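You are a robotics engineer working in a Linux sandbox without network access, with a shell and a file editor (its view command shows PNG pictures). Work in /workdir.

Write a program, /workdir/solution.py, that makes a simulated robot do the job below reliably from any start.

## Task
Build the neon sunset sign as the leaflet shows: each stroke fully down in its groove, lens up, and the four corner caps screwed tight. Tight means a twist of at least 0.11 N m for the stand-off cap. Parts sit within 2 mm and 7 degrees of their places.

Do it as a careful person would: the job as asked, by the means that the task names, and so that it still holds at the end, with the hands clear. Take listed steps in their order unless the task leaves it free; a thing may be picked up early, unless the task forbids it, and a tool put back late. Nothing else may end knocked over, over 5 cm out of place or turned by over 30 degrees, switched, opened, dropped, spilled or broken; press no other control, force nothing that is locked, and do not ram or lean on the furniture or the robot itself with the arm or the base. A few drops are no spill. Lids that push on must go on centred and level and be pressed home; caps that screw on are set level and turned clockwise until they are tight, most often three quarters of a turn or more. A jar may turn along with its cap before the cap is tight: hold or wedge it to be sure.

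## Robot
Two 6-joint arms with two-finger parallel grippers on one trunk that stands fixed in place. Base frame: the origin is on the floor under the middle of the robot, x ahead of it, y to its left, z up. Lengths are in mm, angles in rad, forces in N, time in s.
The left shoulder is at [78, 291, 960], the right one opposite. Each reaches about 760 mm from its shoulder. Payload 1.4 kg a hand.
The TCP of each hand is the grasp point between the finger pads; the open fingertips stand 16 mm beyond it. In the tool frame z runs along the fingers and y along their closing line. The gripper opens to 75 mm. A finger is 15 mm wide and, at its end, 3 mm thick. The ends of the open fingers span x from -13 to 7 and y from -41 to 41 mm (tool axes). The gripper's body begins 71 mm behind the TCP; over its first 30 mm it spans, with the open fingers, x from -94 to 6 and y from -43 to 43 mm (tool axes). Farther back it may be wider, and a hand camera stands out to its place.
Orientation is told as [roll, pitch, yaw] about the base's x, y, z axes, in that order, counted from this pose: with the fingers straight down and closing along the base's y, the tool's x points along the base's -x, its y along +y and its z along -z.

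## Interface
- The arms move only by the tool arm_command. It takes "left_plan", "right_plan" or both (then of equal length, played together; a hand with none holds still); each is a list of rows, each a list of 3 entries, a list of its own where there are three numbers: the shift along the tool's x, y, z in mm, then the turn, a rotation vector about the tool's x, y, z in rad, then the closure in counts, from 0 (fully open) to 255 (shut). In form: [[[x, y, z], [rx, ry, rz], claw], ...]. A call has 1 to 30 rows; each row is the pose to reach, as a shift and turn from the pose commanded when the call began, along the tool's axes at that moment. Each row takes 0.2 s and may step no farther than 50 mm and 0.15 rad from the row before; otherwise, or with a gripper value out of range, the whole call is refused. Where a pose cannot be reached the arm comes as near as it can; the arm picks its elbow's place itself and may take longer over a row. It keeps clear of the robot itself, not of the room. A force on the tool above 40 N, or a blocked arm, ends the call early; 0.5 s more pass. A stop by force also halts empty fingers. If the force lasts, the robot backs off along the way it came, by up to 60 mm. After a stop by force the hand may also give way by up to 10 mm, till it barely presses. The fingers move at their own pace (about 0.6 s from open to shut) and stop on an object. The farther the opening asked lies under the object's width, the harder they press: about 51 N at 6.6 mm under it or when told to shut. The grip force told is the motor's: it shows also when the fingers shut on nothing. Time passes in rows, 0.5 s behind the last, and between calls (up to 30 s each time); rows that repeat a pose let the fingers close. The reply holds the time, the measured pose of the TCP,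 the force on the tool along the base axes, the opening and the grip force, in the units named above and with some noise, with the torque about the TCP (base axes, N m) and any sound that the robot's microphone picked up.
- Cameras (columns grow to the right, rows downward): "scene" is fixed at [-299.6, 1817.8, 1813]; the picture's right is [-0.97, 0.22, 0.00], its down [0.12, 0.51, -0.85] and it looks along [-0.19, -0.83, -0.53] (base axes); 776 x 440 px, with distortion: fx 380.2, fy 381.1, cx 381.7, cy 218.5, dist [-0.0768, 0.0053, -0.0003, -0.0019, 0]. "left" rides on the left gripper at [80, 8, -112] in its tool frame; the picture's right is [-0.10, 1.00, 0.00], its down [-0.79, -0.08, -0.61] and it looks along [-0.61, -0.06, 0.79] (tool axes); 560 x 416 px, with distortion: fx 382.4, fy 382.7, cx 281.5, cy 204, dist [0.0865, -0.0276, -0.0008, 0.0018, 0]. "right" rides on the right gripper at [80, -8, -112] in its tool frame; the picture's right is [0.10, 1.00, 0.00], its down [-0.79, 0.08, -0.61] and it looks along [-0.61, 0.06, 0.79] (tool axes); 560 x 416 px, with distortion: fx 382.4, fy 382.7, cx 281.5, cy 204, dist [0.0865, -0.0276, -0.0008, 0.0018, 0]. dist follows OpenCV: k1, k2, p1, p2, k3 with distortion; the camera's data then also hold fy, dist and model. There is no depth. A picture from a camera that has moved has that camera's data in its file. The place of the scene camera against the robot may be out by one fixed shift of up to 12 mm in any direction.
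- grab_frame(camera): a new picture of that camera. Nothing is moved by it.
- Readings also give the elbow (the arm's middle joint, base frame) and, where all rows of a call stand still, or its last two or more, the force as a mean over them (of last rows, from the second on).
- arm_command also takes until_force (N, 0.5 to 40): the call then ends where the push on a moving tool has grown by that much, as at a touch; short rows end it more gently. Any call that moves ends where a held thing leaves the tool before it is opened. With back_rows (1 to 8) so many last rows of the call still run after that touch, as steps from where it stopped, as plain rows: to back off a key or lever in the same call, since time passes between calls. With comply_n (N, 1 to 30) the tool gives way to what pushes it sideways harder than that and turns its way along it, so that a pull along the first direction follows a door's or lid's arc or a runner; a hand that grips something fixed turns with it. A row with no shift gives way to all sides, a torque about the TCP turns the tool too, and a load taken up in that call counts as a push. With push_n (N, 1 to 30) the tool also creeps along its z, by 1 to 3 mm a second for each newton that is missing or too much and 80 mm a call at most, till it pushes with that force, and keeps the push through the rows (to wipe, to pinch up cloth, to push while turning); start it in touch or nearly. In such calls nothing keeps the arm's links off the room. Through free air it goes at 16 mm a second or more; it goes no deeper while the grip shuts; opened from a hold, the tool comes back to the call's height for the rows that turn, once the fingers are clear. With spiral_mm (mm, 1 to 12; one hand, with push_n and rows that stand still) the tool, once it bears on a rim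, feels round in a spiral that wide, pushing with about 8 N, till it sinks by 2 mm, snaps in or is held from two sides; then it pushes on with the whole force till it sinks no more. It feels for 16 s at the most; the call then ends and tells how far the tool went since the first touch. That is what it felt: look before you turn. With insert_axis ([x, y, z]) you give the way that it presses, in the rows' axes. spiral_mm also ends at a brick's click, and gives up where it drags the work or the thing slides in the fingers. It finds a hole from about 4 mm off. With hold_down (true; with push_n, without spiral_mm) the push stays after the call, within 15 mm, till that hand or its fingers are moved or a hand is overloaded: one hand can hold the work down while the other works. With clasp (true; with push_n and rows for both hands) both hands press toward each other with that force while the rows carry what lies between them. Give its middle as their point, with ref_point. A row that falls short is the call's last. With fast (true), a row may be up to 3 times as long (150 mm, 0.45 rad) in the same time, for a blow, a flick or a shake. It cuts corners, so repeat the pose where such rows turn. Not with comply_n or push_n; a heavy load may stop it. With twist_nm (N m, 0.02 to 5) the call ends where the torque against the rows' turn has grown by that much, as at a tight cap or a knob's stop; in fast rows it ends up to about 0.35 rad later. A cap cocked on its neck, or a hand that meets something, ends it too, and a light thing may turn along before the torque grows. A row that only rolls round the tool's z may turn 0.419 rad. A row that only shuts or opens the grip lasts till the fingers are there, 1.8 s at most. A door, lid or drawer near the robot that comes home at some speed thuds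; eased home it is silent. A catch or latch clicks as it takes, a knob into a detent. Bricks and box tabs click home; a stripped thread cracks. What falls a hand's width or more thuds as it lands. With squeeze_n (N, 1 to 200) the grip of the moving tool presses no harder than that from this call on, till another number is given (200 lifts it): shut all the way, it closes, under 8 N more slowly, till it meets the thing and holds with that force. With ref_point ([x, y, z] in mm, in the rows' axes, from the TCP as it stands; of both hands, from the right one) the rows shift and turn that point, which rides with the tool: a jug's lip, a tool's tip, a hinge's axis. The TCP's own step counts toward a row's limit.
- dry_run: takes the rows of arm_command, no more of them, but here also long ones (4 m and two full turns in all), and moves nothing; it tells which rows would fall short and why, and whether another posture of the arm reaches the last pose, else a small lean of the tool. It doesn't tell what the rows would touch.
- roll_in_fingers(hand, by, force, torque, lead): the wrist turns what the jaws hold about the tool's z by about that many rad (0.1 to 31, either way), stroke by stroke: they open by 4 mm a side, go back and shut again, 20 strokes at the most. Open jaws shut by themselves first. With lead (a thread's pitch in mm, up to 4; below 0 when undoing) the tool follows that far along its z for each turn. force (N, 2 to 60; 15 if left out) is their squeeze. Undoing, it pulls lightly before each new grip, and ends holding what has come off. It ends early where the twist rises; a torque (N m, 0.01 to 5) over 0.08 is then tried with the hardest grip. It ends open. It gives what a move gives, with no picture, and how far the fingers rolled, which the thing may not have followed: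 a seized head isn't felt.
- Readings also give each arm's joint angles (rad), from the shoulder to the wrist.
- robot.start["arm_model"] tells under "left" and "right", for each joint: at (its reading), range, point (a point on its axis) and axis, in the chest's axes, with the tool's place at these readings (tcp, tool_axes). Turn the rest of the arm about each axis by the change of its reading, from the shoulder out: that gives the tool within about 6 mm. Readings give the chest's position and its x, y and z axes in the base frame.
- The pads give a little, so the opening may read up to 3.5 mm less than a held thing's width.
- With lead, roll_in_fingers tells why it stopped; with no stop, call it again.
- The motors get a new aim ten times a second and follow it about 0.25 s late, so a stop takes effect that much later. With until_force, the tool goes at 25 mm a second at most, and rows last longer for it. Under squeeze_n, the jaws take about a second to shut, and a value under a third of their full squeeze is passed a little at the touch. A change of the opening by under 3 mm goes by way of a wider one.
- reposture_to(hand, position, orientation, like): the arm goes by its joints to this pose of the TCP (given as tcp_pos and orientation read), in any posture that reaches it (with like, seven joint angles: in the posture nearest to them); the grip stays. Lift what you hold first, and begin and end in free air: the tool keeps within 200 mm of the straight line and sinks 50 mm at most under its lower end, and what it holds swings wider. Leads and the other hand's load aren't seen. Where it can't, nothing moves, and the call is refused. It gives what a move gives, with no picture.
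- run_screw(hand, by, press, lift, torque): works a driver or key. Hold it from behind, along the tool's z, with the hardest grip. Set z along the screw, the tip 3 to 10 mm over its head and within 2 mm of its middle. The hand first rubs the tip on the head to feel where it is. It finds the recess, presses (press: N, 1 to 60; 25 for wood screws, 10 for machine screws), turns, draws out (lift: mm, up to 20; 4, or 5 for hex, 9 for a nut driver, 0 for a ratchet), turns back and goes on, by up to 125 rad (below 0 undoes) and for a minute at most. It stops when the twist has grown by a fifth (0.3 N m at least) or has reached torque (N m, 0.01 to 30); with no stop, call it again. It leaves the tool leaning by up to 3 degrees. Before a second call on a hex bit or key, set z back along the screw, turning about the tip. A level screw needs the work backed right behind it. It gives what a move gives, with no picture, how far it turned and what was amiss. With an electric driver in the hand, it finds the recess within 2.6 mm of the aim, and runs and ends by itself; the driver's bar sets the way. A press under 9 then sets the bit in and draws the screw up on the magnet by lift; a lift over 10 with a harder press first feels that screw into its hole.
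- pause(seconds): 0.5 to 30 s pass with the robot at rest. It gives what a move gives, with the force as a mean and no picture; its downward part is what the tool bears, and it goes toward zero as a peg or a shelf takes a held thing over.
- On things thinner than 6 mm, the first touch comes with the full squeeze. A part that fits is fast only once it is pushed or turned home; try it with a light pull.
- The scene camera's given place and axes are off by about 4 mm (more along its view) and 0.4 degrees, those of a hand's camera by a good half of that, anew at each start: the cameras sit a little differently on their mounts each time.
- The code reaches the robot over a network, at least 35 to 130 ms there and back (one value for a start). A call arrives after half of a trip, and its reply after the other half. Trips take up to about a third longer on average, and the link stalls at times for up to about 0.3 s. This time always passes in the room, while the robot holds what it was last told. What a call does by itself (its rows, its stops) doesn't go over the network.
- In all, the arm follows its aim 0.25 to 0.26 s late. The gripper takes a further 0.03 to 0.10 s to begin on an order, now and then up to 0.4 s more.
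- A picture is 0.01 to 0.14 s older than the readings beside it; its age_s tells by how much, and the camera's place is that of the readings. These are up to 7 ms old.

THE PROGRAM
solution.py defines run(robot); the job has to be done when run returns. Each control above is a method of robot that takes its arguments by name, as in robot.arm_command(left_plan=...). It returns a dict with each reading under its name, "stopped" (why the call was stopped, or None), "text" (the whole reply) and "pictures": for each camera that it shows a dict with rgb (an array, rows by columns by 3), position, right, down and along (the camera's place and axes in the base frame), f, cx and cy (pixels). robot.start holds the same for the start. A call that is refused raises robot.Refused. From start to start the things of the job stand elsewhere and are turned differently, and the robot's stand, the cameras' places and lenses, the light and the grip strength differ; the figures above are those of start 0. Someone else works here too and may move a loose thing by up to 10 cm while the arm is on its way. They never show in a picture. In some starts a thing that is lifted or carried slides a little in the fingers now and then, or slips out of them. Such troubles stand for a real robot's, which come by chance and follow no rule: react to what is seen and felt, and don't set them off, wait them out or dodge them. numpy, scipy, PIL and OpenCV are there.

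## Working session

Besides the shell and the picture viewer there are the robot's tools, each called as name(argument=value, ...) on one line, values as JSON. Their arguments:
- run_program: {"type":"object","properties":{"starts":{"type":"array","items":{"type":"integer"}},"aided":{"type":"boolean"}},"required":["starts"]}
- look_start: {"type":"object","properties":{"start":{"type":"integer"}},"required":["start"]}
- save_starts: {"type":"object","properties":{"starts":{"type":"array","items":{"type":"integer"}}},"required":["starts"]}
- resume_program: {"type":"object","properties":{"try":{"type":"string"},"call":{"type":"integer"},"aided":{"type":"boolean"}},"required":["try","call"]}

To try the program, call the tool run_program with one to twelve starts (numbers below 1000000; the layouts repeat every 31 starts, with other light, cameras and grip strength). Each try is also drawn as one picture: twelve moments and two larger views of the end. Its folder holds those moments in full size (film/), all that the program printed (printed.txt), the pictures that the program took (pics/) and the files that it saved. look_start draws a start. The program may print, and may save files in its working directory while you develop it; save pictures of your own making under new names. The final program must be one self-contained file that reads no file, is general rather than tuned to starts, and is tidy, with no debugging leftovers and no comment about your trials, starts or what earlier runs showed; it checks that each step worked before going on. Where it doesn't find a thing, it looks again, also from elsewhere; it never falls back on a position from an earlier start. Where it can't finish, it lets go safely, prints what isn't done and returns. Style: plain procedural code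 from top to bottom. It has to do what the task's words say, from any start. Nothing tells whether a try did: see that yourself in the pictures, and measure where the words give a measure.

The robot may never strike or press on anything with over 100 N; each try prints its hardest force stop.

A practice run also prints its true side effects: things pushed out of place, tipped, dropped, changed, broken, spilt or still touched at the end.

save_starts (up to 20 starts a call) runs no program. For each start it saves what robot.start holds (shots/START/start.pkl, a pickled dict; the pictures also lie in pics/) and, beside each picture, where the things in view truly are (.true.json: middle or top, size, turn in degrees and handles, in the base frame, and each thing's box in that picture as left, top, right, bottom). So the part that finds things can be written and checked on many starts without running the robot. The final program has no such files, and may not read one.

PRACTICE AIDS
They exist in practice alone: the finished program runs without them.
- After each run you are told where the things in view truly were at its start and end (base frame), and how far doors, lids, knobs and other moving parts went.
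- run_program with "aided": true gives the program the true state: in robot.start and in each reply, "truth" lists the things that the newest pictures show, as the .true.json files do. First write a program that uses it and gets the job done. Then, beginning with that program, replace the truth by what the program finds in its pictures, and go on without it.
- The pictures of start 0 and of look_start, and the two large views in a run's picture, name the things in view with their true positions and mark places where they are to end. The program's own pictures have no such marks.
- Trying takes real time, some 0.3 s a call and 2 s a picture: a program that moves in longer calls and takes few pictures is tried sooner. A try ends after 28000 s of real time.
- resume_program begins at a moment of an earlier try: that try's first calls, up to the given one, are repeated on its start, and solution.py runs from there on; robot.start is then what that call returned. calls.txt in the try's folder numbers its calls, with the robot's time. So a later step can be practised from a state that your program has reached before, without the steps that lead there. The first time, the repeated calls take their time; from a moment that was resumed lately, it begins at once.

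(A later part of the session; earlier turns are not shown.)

```bash
cd /workdir/dev; cat src/p7_e_cap.py src/p7_a_look.py
```

```text
# ---------------------------------------------------------------- screwing a cap on

TIGHT_TWIST = 0.17
# Where a cap comes down on its stud, along the tool's heading and across it, and the sizes of a rub's steps.
CAP_TAPS = [(0, 0, 0), (-2.5, 0, 0), (2.5, 0, 0), (0, 2.5, 0), (0, -2.5, 0)]
RUB = (0.4, 0.6, 0.8, 1, 1, 1, 1, 1, 1, 0.85, 0.7, 0.55, 0.4, 0.2, 0)


def press_on(hand, stud, heading):
    """Sets the held cap down on a stud and rubs it round there; True if the stud went into it."""
    held = ARM[hand]['held']

    def goal(place):
        return flat_pose(*stud_place(stud) + place, heading - heading_of(inverse(held['grip'])))

    def cap_place():
        return held_pose(hand)[:3, 3] - stud_place(stud)

    def step(place, force=(0, 0, 0)):
        return pushing(hand, goal(place) @ inverse(held['grip']), stud_place(stud) + place, force, lag)

    def sinks_at(spot):
        drive(hand, [step((*spot, STUD_HEIGHT + 3 - 4 * share), (0, 0, -2 * share ** 2)) for share in (0.3, 0.6, 0.85, 1)])
        log('  C tap', cap_place())  #DBG
        middle, top = spot, max(cap_place()[2], STUD_HEIGHT - 1)
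        # A cap that bears on the stud drifts off as it is rubbed round; each rub makes up for the last one's drift.
        for force in (1.6, 2.2, 2.8):
            if cap_place()[2] < top - 2.2 or norm(cap_place()[:2]) > 9:
                break
            drive(hand, [step((*middle, top - 1), (force * size * math.cos(turn), force * size * math.sin(turn), -2))
                         for size, turn in zip(RUB, np.arange(len(RUB)) * math.pi / 3)])
            log('  C rub', middle, cap_place())  #DBG
            middle = middle + np.clip(spot - cap_place()[:2], -5, 5)
        return cap_place()[2] < top - 2.2

    ahead = pose(turn=(0, 0, heading))
    for _ in range(2):
        view = hover(hand, lambda: goal(apply(ahead, (8, 0, STUD_HEIGHT + 13))))
        if not view:
            return False
        see_stud(view, stud)
        lag = lag_of(hand)
        for spot in apply(ahead, CAP_TAPS)[:, :2]:
            drive(hand, [step((*spot, STUD_HEIGHT + height)) for height in (10, 7, 5, 4, 3.3, 3)])
            log('  C near', spot, cap_place())  #DBG
            lag = lag_of(hand)
            if sinks_at(spot):
                x, y, _ = cap_place()
                drive(hand, [step((x, y, 3), (*force, -3)) for force in ((1.5, 0), (0, 1.5), (-1.5, 0), (0, -1.5), (0, 0))])
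                log('  C final', cap_place())  #DBG
                if 1.0 < cap_place()[2] < STUD_HEIGHT - 2.8 and norm(cap_place()[:2]) < 6:
                    return holding(hand)
                break
            drive(hand, [step((*spot, STUD_HEIGHT + height)) for height in (0, 3, 7)])
        log('NOT ON')  #DBG
        unload(hand)
    return False


def cap_pixels(view, stud):
    return silhouette(view, 'cap', pose(stud_place(stud) + [0, 0, 3]), 6)


def see_cap(view, stud, height):
    """Shifts the board's place so that a stud's cap is where it shows; False if it doesn't show."""
    T = pose(stud_place(stud) + [0, 0, height])
    for aside in ((0, 0, 0), (9, 0, 0), (-9, 0, 0), (0, 9, 0), (0, -9, 0)):
        fit = fit_thing(view, 'cap', shifted(T, aside), LYING_FLAT, (12, 8, 5, 3, 2))
        if fit and fit['share'] > 0.5:
            log('  cap', (fit['pose'] - T)[:3, 3], fit['share'], true_near(stud_place(stud)), true_board())  #DBG
            WORLD['board'] = shifted(WORLD['board'], (fit['pose'] - T)[:3, 3] * [1, 1, 0])
            return True
    return False


def tighten(stud, way):
    """Turns a cap until two strokes running have met the twist of a tight one: whether they did, and the angle."""
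    hand, first, last = way['hand'], way['middle'] + way['sweep'] / 2, way['middle'] - way['sweep'] / 2
    log('TURNING', stud, hand, np.degrees([way['tilt'], way['sweep']]), way['cost'])  #DBG

    def hold(heading):
        return turning_hold(stud, heading, way['tilt'])

    def heading():
        return way['middle'] + wrap(heading_of(tool(hand)) - way['middle'])

    def arc_to(end, step):
        return [hold(angle) for angle in np.linspace(heading(), end, math.ceil(abs(end - heading()) / step) + 2)[1:]]

    total, stops, misses, place = 0.0, 0, 0, stud_place(stud)
    view = hover(hand, lambda: raised(hold(first), 27), claw_for(CAP_OPENING + 4))
    while stops < 2 and total < 12 * math.pi and misses < 6:
        if view and not see_cap(view, stud, 4 - min(total / 5, 5)):
            see_board(view, stud_place(stud), cap_pixels(view, stud))
        anchor(hand)
        settle(hand, hold(first), 2.5, 2.2, 0.1, 3)
        set_grip(hand, 0, squeeze_n=35)
        start, gripped = heading(), ARM[hand]['width'] > 2 * CAP_RADIUS - 5
        ran = gripped and drive(hand, arc_to(last, 0.13), twist_nm=TIGHT_TWIST)
        angle, gripped = start - heading(), ARM[hand]['width'] > 2 * CAP_RADIUS - 5
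        met, strayed = gripped and 'torque' in ARM[hand]['stop'], norm(miss_of(hand, hold(heading()))[0]) > 5
        log('TURN', ran, math.degrees(angle), math.degrees(total), miss_of(hand, hold(heading()))[0], ARM[hand]['width'], WORLD['reply'][hand + '_grasp_force'])  #DBG
        total, stops = total + max(angle, 0.2), 0 if not met else stops + 1 if angle < 0.6 else 1
        set_grip(hand, CAP_OPENING)
        if not (met or ran and gripped):
            misses += 1
            rise(hand, 25)
            view = hover(hand, lambda: raised(hold(first), 27))
        elif stops < 2:
            drive(hand, arc_to(first, 0.28), fast=True)
            view = look(hand) if met or strayed or not view else None
    rise(hand, 38)
    if norm(stud_place(stud) - place) > 8:
        locate_board(hand)
    return stops == 2, total


def cap_height(hand, stud):
    """How high a cap's foot stands over the board; None if no cap is seen on the stud."""
    def views():
        yield look(hand)
        yield from close_views(hand, pose(stud_place(stud)), range(0, 360, 60))

    for _, view in zip(range(4), views()):
        seen = see_board(view, stud_place(stud), cap_pixels(view, stud))
        fit = fit_thing(view, 'cap', pose(stud_place(stud) + [0, 0, 2.5]),
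                        np.diag(1 / np.square([0.03, 0.03, 10, 0.001, 0.001, 0.001])), (8, 5, 3, 2))
        log('  cap height', seen, fit and (round(fit['pose'][2, 3] - stud_place(stud)[2], 1), round(fit['share'], 2)), true_near(stud_place(stud)))  #DBG
        if seen and fit and fit['share'] > 0.45:
            return fit['pose'][2, 3] - stud_place(stud)[2]
    return None


def build_cap(stud):
    def finish(hand, maps):
        return stud_costs(hand, stud, maps)

    for _ in range(4):
        hand = fetch('cap', finish)
        if hand is None:
            return
        way = turning_way([hand], stud, height_maps())
        if not (way and press_on(hand, stud, way['middle'])):
            if ARM[hand]['held']:
                give_back(hand, finish)
            continue
        let_go(hand, RELEASE_ROOM + 3)
        if cap_height(hand, stud) is None and any(take_in(view, 'cap') for view in views_of(stud_place(stud), 240)):
            continue
        total = 0.0
        for _ in range(3):
            way = turning_way(HANDS, stud, height_maps()) or way
            (tight, angle), height = tighten(stud, way), cap_height(way['hand'], stud)
            total += angle
            if tight and (total > 6 * math.pi or height is None or height < 1.6):
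                WORLD['tight'].add(stud)
                break
        WORLD['capped'].add(stud)
        return

# ---------------------------------------------------------------- looking again

MOST_SEARCHES = 14


def known(kind):
    return [thing for thing in WORLD['things'] if thing['kind'] == kind]


def forget(thing):
    WORLD['things'] = things_but(thing)


def nearer_hand(point):
    return min(HANDS, key=lambda hand: norm(point - SHOULDER[hand]))


def visit(hand, T):
    """A view from this pose, with the other arm out of the way."""
    park(OTHER[hand])
    travel(hand, T, SHUT)
    return look(hand)


def views_of(point, distance, first=None):
    """Views of a point, one after the other, from ever other sides."""
    first = first or nearer_hand(point)
    for hand, roll, tilt in ((first, 0, 0), (first, 60, 10), (OTHER[first], 0, 10), (first, -60, 10)):
        T = view_pose(hand, point, distance, roll * SIDE[hand], tilt)
        if T is not None:
            yield visit(hand, T)


def close_views(hand, T, degrees):
    """Close views of a thing at the pose T from about these directions in its frame, then from farther off."""
    maps, poses = height_maps(), []
    for off in np.radians([0, 25, -25, 50, -50]):
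        for yaw in yaw_of(T) + np.radians(degrees) + off:
            for tilt in np.radians([15, 25, 33]):
                at = tool_pose(T[:3, 3] + [-12 * math.cos(yaw), -12 * math.sin(yaw), 62], yaw, tilt)
                if ease(hand, at) > 0.03 and clearance(maps, at, hand_points(hand, 50)) > 15:
                    poses.append((3 * abs(off) + norm(turn_of(inverse(tool(hand)) @ at)), yaw, at))
                    break
    while poses:
        _, yaw, at = min(poses, key=lambda entry: entry[0])
        poses = [entry for entry in poses if abs(wrap(entry[1] - yaw)) > 0.6]
        park(OTHER[hand])
        travel(hand, at, claw_for(50))
        yield look(hand)
    yield from views_of(T[:3, 3], 220)


def loose_pixels(view):
    """The free pixels less those of the strokes and caps that are in place."""
    board, mask = WORLD['board'], view['free'].copy()
    for groove in WORLD['filled']:
        mask[silhouette(view, GROOVES[groove][0], board @ seat_of(groove), 3) > 0] = 0
    for stud in WORLD['capped']:
        mask[silhouette(view, 'cap', pose(stud_place(stud) + [0, 0, 2]), 5) > 0] = 0
    return mask


def without_grooves(view, mask):
    """A mask less the empty grooves, whose floors look like white strokes."""
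    mask = mask.copy()
    for groove, (kind, *_) in enumerate(GROOVES):
        pixels = project(view, apply(WORLD['board'] @ seat_of(groove), MESHES[kind][:, [1, 9]] + [0, 0, 1]))
        if groove not in WORLD['filled'] and at_pixels(view['free'], pixels).any():
            cv2.polylines(mask, [np.int32(pixels[:, 0]), np.int32(pixels[:, 1])], False, 0, 3)
            cv2.fillPoly(mask, [np.int32(np.vstack([pixels[:, 0], pixels[::-1, 1]]))], 0)
    return mask


def inspect_cap(thing):
    """Looks at a cap from several sides, and tells it as it stands, or as it lies with its hole at one end."""
    upright, lying, rounds, for_flip = thing['pose'], thing['pose'], [], 0.0
    middle = box_points((-4, 0, CAP_RADIUS - 4), (4, 0, CAP_RADIUS + 4), 0.5)
    for _, view in zip(range(4), close_views(nearer_hand(lying[:3, 3]), lying, range(0, 360, 90))):
        points, fit = shine_near(view, upright, CAP_HEIGHT), lying_cap_fit(view, lying)
        if points is not None and fit:
            upright, lying = pose((*points.mean(0)[:2], upright[2, 3])), fit['pose']
            rounds.append(roundness(points))
            facing = unit((view['camera'] - lying)[:3, 3]) @ lying[:3, 1]
            face = project(view, apply(lying, middle + [0, np.sign(facing) * CAP_HEIGHT / 2, 0]))
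            for_flip += facing * (abs(facing) > 0.35) * (min(at_pixels(colour_mask(view, 'white'), face).mean(), 0.3) - 0.12)
            log('  inspect', rounds[-1], fit['share'], facing, at_pixels(colour_mask(view, 'white'), face).mean(), lying[:3, 3], math.degrees(yaw_of(lying)), true_near(lying[:3, 3]))  #DBG
        if len(rounds) == 2 and min(rounds) > 0.935:
            break
    if rounds and np.mean(rounds) < 0.913:
        return new_thing('fallen cap', lying @ flat_pose(0, 0, 0, math.pi * (for_flip > 0)), thing['askew'])
    return new_thing('cap', upright, thing['askew'])


def take_in(view, kind):
    """Notes a thing of this kind that the view shows and that isn't known yet; True if there is one."""
    mask, beside_board = loose_pixels(view), off_board(view)
    loose = dict(view, free=without_grooves(view, mask) if COLOUR_OF[kind] == 'white' else mask)
    kinds = [other for other, colour in COLOUR_OF.items() if colour == COLOUR_OF[kind]]
    wanted = [other for other in kinds if other.split()[-1] == kind.split()[-1]]
    fits = (find_things(loose, kinds, TABLE_Z, lambda place: on_open_table(place) and beside_board(place))
            + find_things(loose, kinds, BOARD_Z, lambda place: not beside_board(place)))
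    log('  take_in', kind, [(f['kind'], f['pose'][:3, 3].round().tolist(), round(float(f['score']), 2)) for f in fits])  #DBG
    new = [fit for fit in fits if fit['kind'] in wanted and fit['score'] > 0.42
           and all(norm((fit['pose'] - thing['pose'])[:2, 3]) > 13 for other in wanted for thing in known(other))]
    if new:
        fit = max(new, key=lambda fit: fit['score'])
        on_board = fit['pose'][2, 3] > TABLE_Z + 15
        thing = new_thing(fit['kind'], levelled(fit['pose'], BOARD_Z if on_board else TABLE_Z), on_board)
        WORLD['things'].append(inspect_cap(thing) if 'cap' in wanted else thing)
    return bool(new)


def search(kind, near):
    """Looks for a missing thing, first near a place and then all over the table."""
    log('SEARCH', kind, near)  #DBG
    if any(take_in(view, kind) for view in views_of(near, 270)):
        return True
    WORLD['searches'] += 1
    if WORLD['searches'] > MOST_SEARCHES:
        return False
    locate_board()
    aside = (0, 0, 0, 9 * (WORLD['searches'] % 3 - 1), 0)
    poses = [(hand, within_reach(hand, mirrored_pose(hand, *np.add(spot, aside)))) for hand in HANDS for spot in SURVEY]
    poses.sort(key=lambda entry: (entry[0] != nearer_hand(near), norm(entry[1][:2, 3] - near[:2]) // 150))
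    return any(take_in(visit(hand, T), kind) for hand, T in poses)


def see_board(view, near, hidden=0):
    """Measures where the board lies as this hand sees it in this posture; False if it isn't seen."""
    board, about = WORLD['board'], pose((near[0], near[1], BOARD_Z))
    view = dict(view, free=view['free'] & (1 - hidden))
    fit = fit_board(view, inverse(view['camera']) @ board,
                    stiffness=stiffness_about(board, about, (3, 3, 1.0, 0.004, 0.004, 0.02)))
    if fit:  #DBG
        d = inverse(about) @ view['camera'] @ fit['relative'] @ inverse(board) @ about  #DBG
        log('  board', d[:3, 3], np.degrees(turn_of(d)), fit['hits'], fit['share'])  #DBG
    if not fit or fit['hits'] < 30 or fit['share'] < 0.52:
        return False
    WORLD['board'] = view['camera'] @ fit['relative']
    return True


def see_stud(view, stud):
    """Shifts the board's place so that a bare stud is where it shows, bright on the dark board."""
    T, run = WORLD['board'] @ pose((*STUDS[stud], 0)), np.arange(-24, 25) / 4
    body, about = (silhouette(view, 'stud', T, margin) for margin in (0, 4))
    ground = np.zeros(body.shape, np.uint8)
    fill_hull(ground, project(view, apply(WORLD['board'], np.c_[(BOARD_HALF - 4) * np.sign(STUDS), np.zeros(4)])))
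    ground &= view['free'] & (1 - held_pixels(view))
    shifts = np.dstack([*np.meshgrid(run, run), np.zeros((len(run),) * 2)]).reshape(-1, 3)
    middle = apply(T, (0, 0, STUD_HEIGHT / 2))
    moves = project(view, middle + shifts) - project(view, middle)
    pixels, inside = np.argwhere(about)[:, ::-1], body[about > 0] > 0
    dark = at_pixels(ground, pixels)
    if dark.sum() < 50:
        return
    shade = view['smooth'][..., :2].sum(2)
    bright = np.float32(ground * (np.clip(5 * (shade / np.median(shade[about & ground > 0][~inside[dark]]) - 1.1), 0, 1) - 0.5))
    scores = sample(bright, pixels + moves[:, None]) @ (2.0 * inside - 1) / (0.5 * len(pixels))
    log('  stud', stud, shifts[scores.argmax()] @ WORLD['board'][:3, :3], scores.max())  #DBG
    if scores.max() > 0.45:
        WORLD['board'] = shifted(WORLD['board'], shifts[scores.argmax()])


def locate_board(hand=None):
    """Finds the board anew, from views of the whole of it; False if it isn't found."""
    board = WORLD['board']
    for count, view in enumerate(views_of(board[:3, 3], 280, hand)):
        view = dict(view, free=view['free'] & (1 - held_pixels(view)))
        fit = search_board(view, board[:2, 3], 135, yaw_of(board) + np.radians(np.arange(-45, 46, 3)) * (1 + count // 2))
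        T = fit and view['camera'] @ fit['relative']
        log('  locate', fit and (fit['hits'], round(float(fit['share']), 2), T[:3, 3].round(1).tolist(), round(math.degrees(yaw_of(T)), 1), round(lean_of(T), 1)), true_board())  #DBG
        if fit and fit['hits'] > 130 and abs(T[2, 3] - BOARD_Z) < 8 and lean_of(T) < 3:
            WORLD['board'] = levelled(T, BOARD_Z)
            return True
    return False
```

```bash
cd /workdir/dev; cat src/p3_parts.py src/p4_motion.py
```

```text
# ---------------------------------------------------------------- colours

COLOUR_OF = {'sun': 'orange', 'ray': 'yellow', 'hull': 'red', 'mainsail': 'white', 'jib': 'pink',
             'long wave': 'blue', 'short wave': 'green', 'gull': 'white', 'cap': 'white',
             'fallen ray': 'yellow', 'fallen cap': 'white'}

# Each colour's log ratios of red to green and of green to blue, less those of the table's wood.
HUES = [('wood', 0, 0), ('wood', 0.05, 0.1), ('yellow', 0.02, 0.65), ('yellow', 0.07, 1.3),
        ('orange', 0.45, 0.45), ('orange', 0.62, 0.85), ('red', 0.85, -0.2), ('red', 1.1, -0.08),
        ('pink', 0.45, -0.58), ('pink', 0.62, -0.58), ('blue', -0.62, -0.74), ('blue', -0.82, -0.82),
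        ('green', -0.85, 0.06), ('green', -1.08, 0.18), ('white', -0.16, -0.26),
        ('other', -0.27, -0.62), ('other', -1.3, -0.4)]
COLOURS = sorted({name for name, *_ in HUES})


def hue_table():
    a, b = np.meshgrid(np.arange(-100, 101) / 50, np.arange(-100, 101) / 50, indexing='ij')
    nearest = np.argmin([np.hypot(a - hue_a, b - hue_b) for _, hue_a, hue_b in HUES], 0)
    return np.array([COLOURS.index(name) for name, *_ in HUES], np.uint8)[nearest]


HUE_TABLE = hue_table()


def log_ratios(image):
    logs = np.log(image + 2)
    return logs[..., 0] - logs[..., 1], logs[..., 1] - logs[..., 2]


def learn_wood(hand, rgb):
    """Takes the table's colour, as this hand's camera shows it, from a picture with enough of it."""
    image = cv2.blur(rgb.astype(np.float32), (3, 3))
    a, b = log_ratios(image)
    wood = (image[..., 1] > 70) & (a > 0.05) & (a < 0.35) & (b > 0.2) & (b < 0.55)
    if wood.mean() > 0.2:
        ARM[hand]['wood'] = np.median(image[wood], 0)


def colour_mask(view, colour):
    if 'colours' not in view:
        wood = ARM[view['hand']]['wood']
        a, b = (np.clip(np.rint((ratio - own) * 50), -100, 100).astype(int) + 100
                for ratio, own in zip(log_ratios(view['smooth']), log_ratios(wood)))
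        bright = view['smooth'].max(2) > 0.3 * wood.max()
        view['colours'] = np.where(bright, HUE_TABLE[a, b], COLOURS.index('other'))
    return np.uint8(view['colours'] == COLOURS.index(colour))


# ---------------------------------------------------------------- outlines

def stroke_creases(mesh):
    """Points on a stroke's mesh edges, their directions, and the normals of the faces beside them."""
    around = np.roll(mesh, -1, 1) - mesh
    along = np.diff(mesh, axis=0)
    faces = unit(np.cross(around[:-1], along))
    creases = [np.dstack([mesh[:-1] + along / 2, unit(along), faces, np.roll(faces, 1, 1)]).reshape(-1, 12)]
    for end, outward in ((0, -unit(along[0].mean(0))), (-1, unit(along[-1].mean(0)))):
        for corner, edge, face in zip(mesh[end], around[end], faces[end]):
            count = max(1, round(norm(edge) / 1.6))
            creases += [np.r_[corner + edge * (k + 0.5) / count, unit(edge), face, outward] for k in range(count)]
    return np.vstack(creases).reshape(-1, 4, 3)


def cap_creases():
    """The rim of a cap's bright top, in the form of a stroke's creases."""
    angles = np.linspace(0, 2 * math.pi, 40, endpoint=False)
    out = np.c_[np.cos(angles), np.sin(angles), np.zeros(40)]
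    up = np.tile([0, 0, 1.0], (40, 1))
    return np.stack([CAP_TOP_RADIUS * out + CAP_HEIGHT * up, np.cross(up, out),
                     up + 0.01 * out, 0.01 * out - up], 1)


CREASES = {kind: stroke_creases(MESHES[kind]) for kind in [*LINES, 'fallen ray']}
CREASES['cap'] = cap_creases()
SUNK_CREASES = {kind: stroke_creases(stroke_mesh(kind, SUNK_PROFILE)) for kind in LINES}


def silhouette(view, kind, T, margin=0):
    """The pixels that a thing covers at the pose T."""
    mask = np.zeros(view['free'].shape, np.uint8)
    points = apply(inverse(view['camera']) @ T, MESHES[kind])
    pixels = to_pixels(view, points)
    if points[..., 2].min() > 20 and at_pixels(view['free'], pixels).any():
        for near, far in zip(pixels, pixels[1:]):
            fill_hull(mask, np.vstack([near, far]))
    return cv2.dilate(mask, np.ones((2 * margin + 1,) * 2, np.uint8)) if margin else mask


def measure_thing(view, kind, relative, reach, free, sunk=False):
    """A thing's outline in the picture: its points, pixel normals and how far off they lie."""
    points, directions, one, other = (SUNK_CREASES if sunk else CREASES)[kind].transpose(1, 0, 2)
    sight = inverse(relative)[:3, 3] - points
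    pixels = to_pixels(view, apply(relative, points))
    seen = (((one * sight).sum(1) > 0) != ((other * sight).sum(1) > 0)) & at_pixels(free, pixels)
    if seen.sum() < 8:
        return None
    points, pixels, outward = points[seen], pixels[seen], unit(one + other)[seen]
    tangents = to_pixels(view, apply(relative, points + 0.5 * directions[seen])) - pixels
    normals = unit(tangents[:, ::-1] * [1, -1])
    normals *= np.sign(((to_pixels(view, apply(relative, points + 0.5 * outward)) - pixels) * normals).sum(1))[:, None]
    offsets = np.arange(-reach - 3, reach + 3.01, 0.5)
    places = pixels[:, None] + normals[:, None] * offsets[:, None]
    profile = sample(view['smooth'], places)
    own = sample(colour_mask(view, COLOUR_OF[kind]).astype(np.float32), places)
    change, inside = profile[:, 5:-3] - profile[:, 3:-5], unit(profile[:, :-8])
    # A change of shade counts for less than a change of hue.
    shade = (change * inside).sum(2) * (0.2 if COLOUR_OF[kind] == 'white' else 0.9) ** 0.5
    strength = np.sqrt(np.maximum((change ** 2).sum(2) - shade ** 2, 0))
    if kind == 'cap':
        bluish = profile[..., 2] - 0.4 * profile[..., 0]
        strength = np.maximum(bluish[:, 3:-5] - bluish[:, 5:-3], 0) * (0.1 + own[:, :-8])
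    else:
        strength *= cv2.blur(np.clip(own[:, :-8] - own[:, 8:], 0, 1), (3, 1))
    off, strength = peaks(strength, offsets[4:-4], reach)
    found = (strength > 3) & at_pixels(free, pixels + normals * off[:, None])
    return points[found], normals[found], off[found], seen.sum()


def stiffness_about(T, frame, spread):
    """How firmly the pose T is believed in, from its spread along and about another frame's axes."""
    relative = inverse(frame) @ T
    carry = np.zeros((6, 6))
    carry[:3, :3] = carry[3:, 3:] = relative[:3, :3]
    carry[:3, 3:] = np.cross(np.eye(3), relative[:3, 3]) @ relative[:3, :3]
    return carry.T @ np.diag(1 / np.square(spread)) @ carry


LYING_FLAT = np.diag(1 / np.square([30, 30, 0.05, 0.002, 0.002, 1.0]))


def fit_thing(view, kind, T, stiffness=LYING_FLAT, reaches=(6, 4, 3, 2), free=None, sunk=False):
    """Refines a thing's pose by its outline; None where it isn't seen."""
    free = view['free'] if free is None else free
    relative, moved = inverse(view['camera']) @ T, np.zeros(6)
    for reach in reaches:
        edges = measure_thing(view, kind, relative, reach, free, sunk)
        if edges is None or len(edges[0]) < 8:
            return None
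        points, normals, off, tried = edges
        jacobian = edge_jacobian(view, relative, points, normals)
        step, information = robust_step(jacobian, -off, reach / 3, stiffness, stiffness @ moved)
        relative, moved = relative @ pose(step[:3], step[3:]), moved + step
    misses = np.minimum(np.abs(jacobian @ step - off), 1.5)
    hits = int((misses < 1.0).sum())
    return {'kind': kind, 'pose': view['camera'] @ relative, 'hits': hits, 'share': hits / tried,
            'miss': (misses.sum() + 1.5 * (tried - len(misses))) / tried}


KNURL = apply(FALLS['cap'], round_mesh(CAP_RADIUS, CAP_HEIGHT, 48))


def shining(view, kind, T):
    """The pixels in which a polished cap mirrors the room and not the table."""
    mask = np.zeros(view['free'].shape, np.uint8)
    if kind == 'cap':
        fill_hull(mask, project(view, apply(T, CREASES['cap'][:, 0])))
        return mask
    rings, sight = apply(T, KNURL), unit(T[:3, 3] - view['camera'][:3, 3])
    normals, pixels = unit(rings[0] - rings[0].mean(0)), project(view, rings)
    for k in np.nonzero((normals @ sight < 0) & (sight[2] - 2 * (normals @ sight) * normals[:, 2] > -0.12))[0]:
        fill_hull(mask, pixels[:, [k - 1, k, (k + 1) % len(normals)]].reshape(-1, 2))
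    return mask


def overlap(view, kind, T):
    """How well a thing's silhouette and the patch of its colour agree, and how much of it is in sight."""
    free, whole = view['free'], (shining if kind.endswith('cap') else silhouette)(view, kind, T)
    own = colour_mask(view, COLOUR_OF[kind]) & free
    near = own & cv2.dilate(whole, np.ones((13, 13), np.uint8))
    return ((whole & own).sum() / max(((whole & free) | near).sum(), 1), (whole & free).sum() / max(whole.sum(), 1))


def ray_fit(view, kind, T, stiffness=LYING_FLAT, yaws=(0, math.pi)):
    """The best fit of an upright or a fallen ray about the pose T, or None."""
    fits = filter(None, [fit_thing(view, kind, T @ flat_pose(0, aside, 0, yaw), stiffness, (10, 7, 5, 3, 2))
                         for aside in (-5, 0, 5) for yaw in yaws])
    return min(fits, key=lambda fit: fit['miss'], default=None)


def shine_near(view, T, height):
    """The points, at this height over the pose T, of the largest grey patch near it; or None."""
    grey = cv2.morphologyEx(colour_mask(view, 'white') & view['free'], cv2.MORPH_OPEN, np.ones((3, 3), np.uint8))
    count, labels = cv2.connectedComponents(grey)
    found = [on_level(view, np.argwhere(labels == label)[:, ::-1], T[2, 3] + height) for label in range(1, count)]
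    return max((points for points in found if norm(points.mean(0)[:2] - T[:2, 3]) < 24), key=len, default=None)


def roundness(points):
    """The share of a patch's points that lie within a circle of its size."""
    flat = points[:, :2] - points[:, :2].mean(0)
    return (norm(flat) < 2 * np.linalg.det(np.cov(flat.T)) ** 0.25).mean()


def lying_cap_fit(view, T):
    """The best fit of a cap that lies on its side near the pose T, turned from it by under a right angle; or None."""
    points, fits = shine_near(view, T, 1.8 * CAP_RADIUS), []
    for yaw in yaw_of(T) + np.radians(np.arange(-87, 88, 6)) if points is not None else ():
        guess = flat_pose(*points.mean(0)[:2], T[2, 3], yaw)
        shown = np.argwhere(shining(view, 'fallen cap', guess))[:, ::-1]
        if len(shown):
            guess = shifted(guess, points.mean(0) - on_level(view, shown, points[0, 2]).mean(0))
            fits.append({'kind': 'fallen cap', 'pose': guess, 'share': overlap(view, 'fallen cap', guess)[0]})
    return max((fit for fit in fits if fit['share'] > 0.5), key=lambda fit: fit['share'], default=None)


# ---------------------------------------------------------------- finding loose things

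CELL = 1.5


def flat_guesses(view, kind, middle, level):
    """The likeliest upright poses of a stroke whose colour shows round this place."""
    run = np.arange(-66, 67) * CELL
    x, y = np.meshgrid(middle[0] + run, middle[1] + run)
    pixels = project(view, np.dstack([x, y, np.full_like(x, level + 8)]))
    votes = at_pixels(view['free'], pixels) * (2.0 * at_pixels(colour_mask(view, COLOUR_OF[kind]), pixels) - 1)
    eye = view['camera'][:3, 3]
    parallax = (middle[:2] - eye[:2]) / (eye[2] - level - 8)
    half = min(52, int((norm(MESHES[kind][..., :2]).max() + 8 * norm(parallax)) / CELL) + 3)
    guesses = []
    for yaw in np.radians(np.arange(0, 180 if kind in REVERSIBLE else 360, 8)):
        line = apply(pose(turn=(0, 0, yaw)), MESHES[kind][:, 5])[:, :2]
        template = np.zeros((2 * half + 1,) * 2, np.float32)
        cv2.polylines(template, [np.int32(((line + parallax * z) / CELL + half) * 8) for z in (-6, -2, 1, 4)],
                      False, 1, 4, shift=3)
        _, score, _, (col, row) = cv2.minMaxLoc(cv2.matchTemplate(np.float32(votes), template, cv2.TM_CCORR))
        guesses.append((score / template.sum(), score, x[0, col + half], y[row + half, 0], yaw))
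    guesses.sort(key=lambda guess: -guess[1])
    best = guesses[:1] + [guess for guess in guesses if abs(wrap(guess[4] - guesses[0][4])) > 0.3][:1]
    return [flat_pose(x, y, level, yaw) for share, _, x, y, yaw in best if share > 0.2]


def patches(view, colour, level):
    """The middles and lengths, on a level, of the patches of a colour that are of a part's size."""
    mask = cv2.morphologyEx(colour_mask(view, colour) & view['free'], cv2.MORPH_OPEN, np.ones((3, 3), np.uint8))
    count, labels, stats, _ = cv2.connectedComponentsWithStats(mask)
    found = []
    for label in np.nonzero(stats[1:, cv2.CC_STAT_AREA] >= 30)[0] + 1:
        points = on_level(view, np.argwhere(labels == label)[::3, ::-1], level + 8)
        middle, length = points.mean(0), np.ptp(points, axis=0).max()
        sight = middle - view['camera'][:3, 3]
        if 8 < length < 150 and norm(sight) < 600 and norm(sight[:2]) < -1.7 * sight[2]:
            found.append((middle, length))
    return found


def find_things(view, kinds, level=TABLE_Z, where=lambda place: True):
    """The things of these kinds that stand upright on a level in this view."""
    found = []
    for colour in sorted({COLOUR_OF[kind] for kind in kinds}):
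        for middle, length in patches(view, colour, level):
            fits = []
            for kind in kinds:
                if COLOUR_OF[kind] != colour or not where(middle) or kind.endswith('cap') and length > 40:
                    continue
                if kind == 'cap':
                    top = on_level(view, project(view, middle), level + CAP_HEIGHT)[0]
                    fits.append(fit_thing(view, kind, flat_pose(top[0], top[1], level, 0)))
                elif kind == 'fallen cap':
                    top = on_level(view, project(view, middle), level + 1.8 * CAP_RADIUS)[0]
                    fits.append(lying_cap_fit(view, flat_pose(top[0], top[1], level, 0)))
                elif kind == 'fallen ray':
                    fits += [ray_fit(view, kind, guess) for guess in flat_guesses(view, 'ray', middle, level)]
                else:
                    fits += [fit_thing(view, kind, guess) for guess in flat_guesses(view, kind, middle, level)]
            fits = [fit for fit in fits if fit and where(fit['pose'][:3, 3] + [0, 0, 8])]
            for fit in fits:
                fit['match'], fit['sight'] = overlap(view, fit['kind'], fit['pose'])
                fit['score'] = fit['match'] * fit['share'] * fit['sight'] ** 0.3
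            best = max(fits, key=lambda fit: fit['score'], default=None)
            if best and best['score'] > 0.25:
                found.append(best)
    return found

# ---------------------------------------------------------------- moving

SHUT = 255
# With its elbow straighter than this an arm swings for a while after a move.
SWINGING_ELBOW = 1.3


def claw_for(width):
    return int(np.clip(round(SHUT * (1 - width / FULL_OPENING)), 0, SHUT))


def take_readings(reply):
    for hand in HANDS:
        T = pose(reply[hand + '_tcp_pos'])
        T[:3, :3] = Rotation.from_euler('xyz', reply[hand + '_orientation']).as_matrix() @ FINGERS_DOWN
        ARM[hand].update(read=T, joints=backward(hand, T), width=reply[hand + '_width'])
    WORLD['time'] = reply['t']  #DBG
    WORLD['reply'] = {k: v for k, v in reply.items() if k not in ('pictures', 'truth')}  #DBG


def tool(hand):
    """Where the TCP is."""
    return true_pose(hand, ARM[hand]['joints'])


def aim(hand):
    """Where the TCP was last told to be."""
    return true_pose(hand, backward(hand, ARM[hand]['aim']))


def within_a_row(A, B):
    step = inverse(A) @ B
    return max(norm(step[:3, 3]) / 48, norm(turn_of(step)) / 0.14)


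def drive(hand, path, claw=None, **options):
    """Plays a list of true poses; True where it ran to its end."""
    arm = ARM[hand]
    arm['claw'] = arm['claw'] if claw is None else claw
    aims, rows = [arm['aim']] + list(forward(hand, readings_for(hand, np.array(path)))), []
    for A, B in zip(aims, aims[1:]):
        count = max(1, math.ceil(within_a_row(A, B) / (3 if options.get('fast') else 1)))
        rows += [blend(A, B, (i + 1) / count) for i in range(count)]
    joints = backward(hand, np.array(aims))
    arm['swinging'] |= (elbow_at(hand, true_pose(hand, joints[-8:])).min() < SWINGING_ELBOW
                        and np.ptp(joints, axis=0).max() > 0.012)
    while rows:
        steps = [inverse(arm['aim']) @ T for T in rows[:30]]
        count = next((i for i, step in enumerate(steps) if norm(turn_of(step)) > 2.7), len(steps))
        plan = [[step[:3, 3].tolist(), turn_of(step).tolist(), arm['claw']] for step in steps[:count]]
        arm['aim'], rows = rows[count - 1], rows[count:]
        reply = WORLD['robot'].arm_command(**{hand + '_plan': plan}, **options)
        take_readings(reply)
        trace('drive', reply, plan)  #DBG
        arm['stop'] = reply['stopped'] or ''
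        if arm['stop'] or 'out of reach' in reply['text']:
            log('STOPPED', reply['stopped'])  #DBG
            arm.update(aim=arm['read'], adrift=True)
            return False
    return True


def calm(hand):
    """Waits till the arm has stopped swinging."""
    for seconds in (0.5, 0.8) * 3 if ARM[hand]['swinging'] else ():
        before = apply(tool(hand), TIP)
        take_readings(WORLD['robot'].pause(seconds=seconds))
        WORLD['calls'] += 1  #DBG
        log('  calm', apply(tool(hand), TIP) - before, ARM[hand]['joints'][2]) if norm(apply(tool(hand), TIP) - before) > 0.7 else 0  #DBG
        if norm(apply(tool(hand), TIP) - before) < 0.7:
            break
    ARM[hand]['swinging'] = False


def anchor(hand):
    """After a stop the arm's own aim isn't known; in free air this sets it anew."""
    arm, robot = ARM[hand], WORLD['robot']
    if arm['adrift']:
        angles = Rotation.from_matrix(arm['aim'][:3, :3] @ FINGERS_DOWN).as_euler('xyz')
        try:
            reply = robot.reposture_to(hand=hand, position=arm['aim'][:3, 3].tolist(), orientation=angles.tolist(),
                                       like=np.insert(arm['joints'], 2, 0).tolist())
        except robot.Refused:
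            log('REFUSED anchor')  #DBG
            return
        take_readings(reply)
        trace('anchor', reply, None)  #DBG
        arm['adrift'] = False


def set_grip(hand, width, **options):
    return drive(hand, [aim(hand)], claw_for(width), **options)


def unload(hand):
    """Takes all but a little of the push off the tool; slowly, or the arm would spring up."""
    start, now = aim(hand), tool(hand)
    end = pushing(hand, now, apply(now, TIP), (0, 0, -0.6), 0)
    drive(hand, [blend(start, end, share) for share in (0.22, 0.44, 0.62, 0.77, 0.88, 0.96, 1)])


def rise(hand, height):
    return drive(hand, [above(hand, tool(hand), share * height + 3) for share in (0, 0.15, 0.4, 0.7, 1)])


def lag_of(hand):
    """How far the joints' aims lie beyond the joints."""
    return backward(hand, ARM[hand]['aim']) - ARM[hand]['joints']


def pushing(hand, T, point, force, lag):
    """The aim at which the soft arm, with its tool held at the pose T, pushes with a force at a point."""
    joints = readings_for(hand, T)
    local = inverse(true_pose(hand, joints)) @ [*point, 1]
    levers = (true_pose(hand, joints + 0.001 * np.eye(6)) @ local)[:, :3] - point
    joints = joints + lag + levers @ force / JOINT_STIFFNESS
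    return in_reach(hand, true_pose(hand, np.clip(joints, JOINT_LOW + 0.01, JOINT_HIGH - 0.01)), STRAIGHTEST_ELBOW - 0.01)


def miss_of(hand, goal):
    """How far the fingertips are from their place at the goal, and the turn that is left."""
    now = tool(hand)
    return apply(goal, TIP) - apply(now, TIP), turn_of(goal @ inverse(now))


def settle(hand, goal, level, height, turn=0.02, tries=6):
    """Creeps up to a pose until it is within these distances of it, sideways and in height."""
    for attempt in range(tries + 1):
        calm(hand)
        shift, twist = miss_of(hand, goal)
        log('  settle', shift, np.degrees(twist), (aim(hand) - tool(hand))[:3, 3].round())  #DBG
        beside = norm(shift[:2]) > level or norm(twist) > turn
        there, held_up = not beside and abs(shift[2]) < height, norm((aim(hand) - tool(hand))[:3, 3]) > 22
        if there or attempt == tries or attempt and held_up:
            return there
        # Small corrections to the side would upset the height, through the joints' friction.
        end = goal if beside or norm(shift) > 8 else raised(tool(hand), shift[2])
        start, end = aim(hand), pushing(hand, end, end[:3, 3], np.zeros(3), lag_of(hand))
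        shares = (0.1, 0.3, 0.52, 0.72, 0.87, 0.96, 1) if norm(shift) > 8 else (0.5, 0.85, 1)
        if not drive(hand, [blend(start, end, share) for share in shares]):
            return False


def look(hand):
    """A new view from this hand's camera."""
    calm(hand)
    reply = WORLD['robot'].grab_frame(camera=hand)
    view = make_view(hand, reply['pictures'][hand], ARM[hand]['joints'], ARM[hand]['width'])
    WORLD['truth'] = reply.get('truth')  #DBG
    keep_view(view, reply['pictures'][hand])  #DBG
    return view


def swing(hand, start, end):
    """Poses along the joints' own way from start to end, nowhere lower than the straight line."""
    first, last = readings_for(hand, start), readings_for(hand, end)
    fine = true_pose(hand, first + np.linspace(0, 1, 11)[:, None] * (last - first))
    count = math.ceil(10.5 * max(within_a_row(A, B) for A, B in zip(fine, fine[1:])) + 1e-6)
    shares = np.linspace(0, 1, count + 1)[1:]
    path = true_pose(hand, first + shares[:, None] * (last - first))
    path[:, 2, 3] = np.maximum(path[:, 2, 3], start[2, 3] + shares * (end[2, 3] - start[2, 3]))
    return list(path)


def eased(path):
    """The same way, with its speed run up and down over a second, in which an arm's swing cancels out."""
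    last = len(path) - 1
    marks = np.convolve(np.pad(np.arange(last + 1.0), 4, 'edge'), np.ones(5), 'valid')[1:] / 5
    return [blend(path[int(mark)], path[min(int(mark) + 1, last)], mark % 1) for mark in marks]
```

```bash
cd /workdir/dev; cat ld.py; grep -n "refit long wave" ../runs/030_start43/log.txt | cut -c1-150 | head -20; grep -n "above" src/p2_board.py; cat undef.py
```

```text
import lib,glob,pickle,cv2,numpy as np,json,re,copy
from lib import *
from sheet import sheet
np.set_printoptions(linewidth=200,suppress=True)
lib.log=lambda *a: print(*[np.round(x, 2).tolist() if isinstance(x, (np.ndarray, float, np.floating)) else x for x in a])
def load(run):
    d=glob.glob(f'/workdir/runs/{run}')[0]
    D=pickle.load(open(d+'/dump.pkl','rb'))
    D['files']=[f for f in sorted(glob.glob(d+'/pics/*.png'),key=lambda f:int(f.split('/')[-1].split('_')[0])) if '/000_' not in f]
    ARM.clear(); ARM.update(copy.deepcopy(D['arm'])); WORLD.clear(); WORLD.update(copy.deepcopy(D['world'])); D['dir']=d
    return D
def getview(D,i,final=False):
    v=D['views'][i]; pic=dict(v['picture']); pic['rgb']=cv2.imread(D['files'][i])[...,::-1]
    if not final:
        s=copy.deepcopy(v['state']); ARM.update(s['arm']); WORLD.update(s['world'])
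    w=make_view(v['hand'],pic,v['joints'],v['width']); w['n']=i
    return w
def bgr(view): return view['rgb'][...,::-1].copy()
def crop(view,c,r,z,gamma=1.0):
    M=np.array([[z,0,-z*(c[0]-r[0])],[0,z,-z*(c[1]-r[1])]],float)
    im=cv2.warpAffine(bgr(view),M,(int(2*r[0]*z),int(2*r[1]*z)),flags=cv2.INTER_CUBIC)
    im=(255*(im/255.)**gamma).astype(np.uint8)
    return im,lambda p:(np.asarray(p)-np.array(c)+r)*z
def dots(im,P,col=(0,255,255),r=1):
    for p in np.reshape(P,(-1,2)):
        if abs(p).max()<5000: cv2.circle(im,(int(p[0]*8),int(p[1]*8)),int(r*8),col,-1,cv2.LINE_AA,3)
def draw(im,v,kind,T,f=lambda p:p,col=(0,255,255),r=1,sunk=False):
    rel=inverse(v['camera'])@T; p,d,a,b=(SUNK_CREASES if sunk else CREASES)[kind].transpose(1,0,2); s=inverse(rel)[:3,3]-p
    dots(im,f(to_pixels(v,apply(rel,p[((a*s).sum(1)>0)!=((b*s).sum(1)>0)]))),col,r)
KN={'neon sun':'sun','neon ray':'ray','neon hull':'hull','neon mainsail':'mainsail','neon jib':'jib','long neon wave':'long wave','short neon wave':'short wave','neon gull':'gull','stand-off cap':'cap'}
def truth(s):
    th={}
    for c in ['scene','left','right']:
        for t in json.load(open(f'/workdir/shots/{int(s)%31}/pics/000_{c}.true.json'))['things']: th[(t['name'],tuple(t['centre']))]=t
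    return list(th.values())
def show(D,idx,cols=4,scale=0.85,zoom=None):
    ims=[]
    for i in idx:
        im=cv2.imread(D['files'][i])
        if zoom: im=cv2.resize(im[max(0,150-zoom*3//4):150+zoom*3//4,280-zoom:280+zoom],None,fx=280/zoom,fy=280/zoom,interpolation=cv2.INTER_CUBIC)
        cv2.putText(im,'v%d'%i,(5,im.shape[0]-8),0,0.7,(0,255,255),2); ims.append(im)
    sheet(ims,cols,scale=scale)
99:[305 c178 v55]   refit long wave [1.56, -2.35, -0.41] -0.24 58 0.78 0.58
102:[307 c180 v56]   refit long wave [0.01, -0.02, -0.24] -0.16 49 0.67 0.7
118:[336 c199 v59]   refit long wave [1.3, 1.1, -0.14] -0.34 53 0.73 0.63
121:[338 c201 v60]   refit long wave [-0.28, 0.13, 0.07] -0.12 49 0.65 0.74
874:[1854 c1100 v264]   refit long wave [0.09, 0.93, -0.55] 0.76 57 0.7 0.68
877:[1857 c1103 v265]   refit long wave [0.04, 0.34, -0.35] -0.19 51 0.68 0.69
900:[1902 c1126 v270]   refit long wave [4.81, 2.09, -0.44] 0.01 22 0.28 1.16
905:[1911 c1132 v272]   refit long wave [4.43, -0.46, -0.31] -0.53 29 0.36 1.06
908:[1914 c1135 v273]   refit long wave [0.34, -0.49, -0.55] -2.17 22 0.33 1.16
913:[1925 c1142 v275]   refit long wave [4.53, -0.61, -0.12] -0.27 29 0.36 1.1
917:[1929 c1146 v276]   refit long wave [0.66, -0.16, -0.48] -1.24 22 0.35 1.08
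922:[1939 c1153 v278]   refit long wave [4.34, -0.52, -0.24] -0.53 28 0.35 1.07
927:[1949 c1159 v280]   refit long wave [4.82, -0.84, -0.14] -0.21 32 0.4 1.06
930:[1952 c1162 v281]   refit long wave [-0.11, -0.13, -0.61] -1.85 22 0.33 1.11
935:[1962 c1169 v283]   refit long wave [4.23, -0.48, -0.13] -0.01 32 0.4 1.07
938:[1965 c1172 v284]   refit long wave [0.9, 0.23, -0.5] -1.59 23 0.36 1.11
974:[2034 c1207 v289]   refit long wave [1.29, -2.04, 0.19] -0.05 56 0.71 0.66
977:[2036 c1209 v290]   refit long wave [-0.72, 0.09, -0.16] 0.13 35 0.67 0.73
200:    above = (np.max if begun else np.min)(sample(view['smooth'], pixels), 2)
201:    ground = cv2.morphologyEx(above, cv2.MORPH_OPEN, np.ones((6 + 2 * begun,) * 2, np.uint8))
202:    ridges = np.clip((above - ground) / (ground + 10), 0, 0.8) * at_pixels(view['free'], pixels)
"""Crude check for undefined and unused global names in a file."""
import ast, builtins, sys, symtable
src = open(sys.argv[1]).read()
top = symtable.symtable(src, 'f', 'exec')
defined = {s.get_name() for s in top.get_symbols() if s.is_assigned() or s.is_imported() or s.is_namespace()}
used = set()
def walk(t):
    for s in t.get_symbols():
        if s.is_referenced() and (s.is_global() or t is top):
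            used.add(s.get_name())
            if s.get_name() not in defined and not hasattr(builtins, s.get_name()):
                print('UNDEFINED', s.get_name(), 'in', t.get_name())
        if t is not top and t.get_type() == 'function' and s.is_local() and not s.is_referenced() and not s.get_name().startswith(('_', '.')) and not any(s.get_name() in [x.get_name() for x in c.get_symbols()] for c in t.get_children()):
            print('unused local', s.get_name(), 'in', t.get_name())
    for c in t.get_children(): walk(c)
walk(top)
print('unused globals', sorted(defined - used))
```

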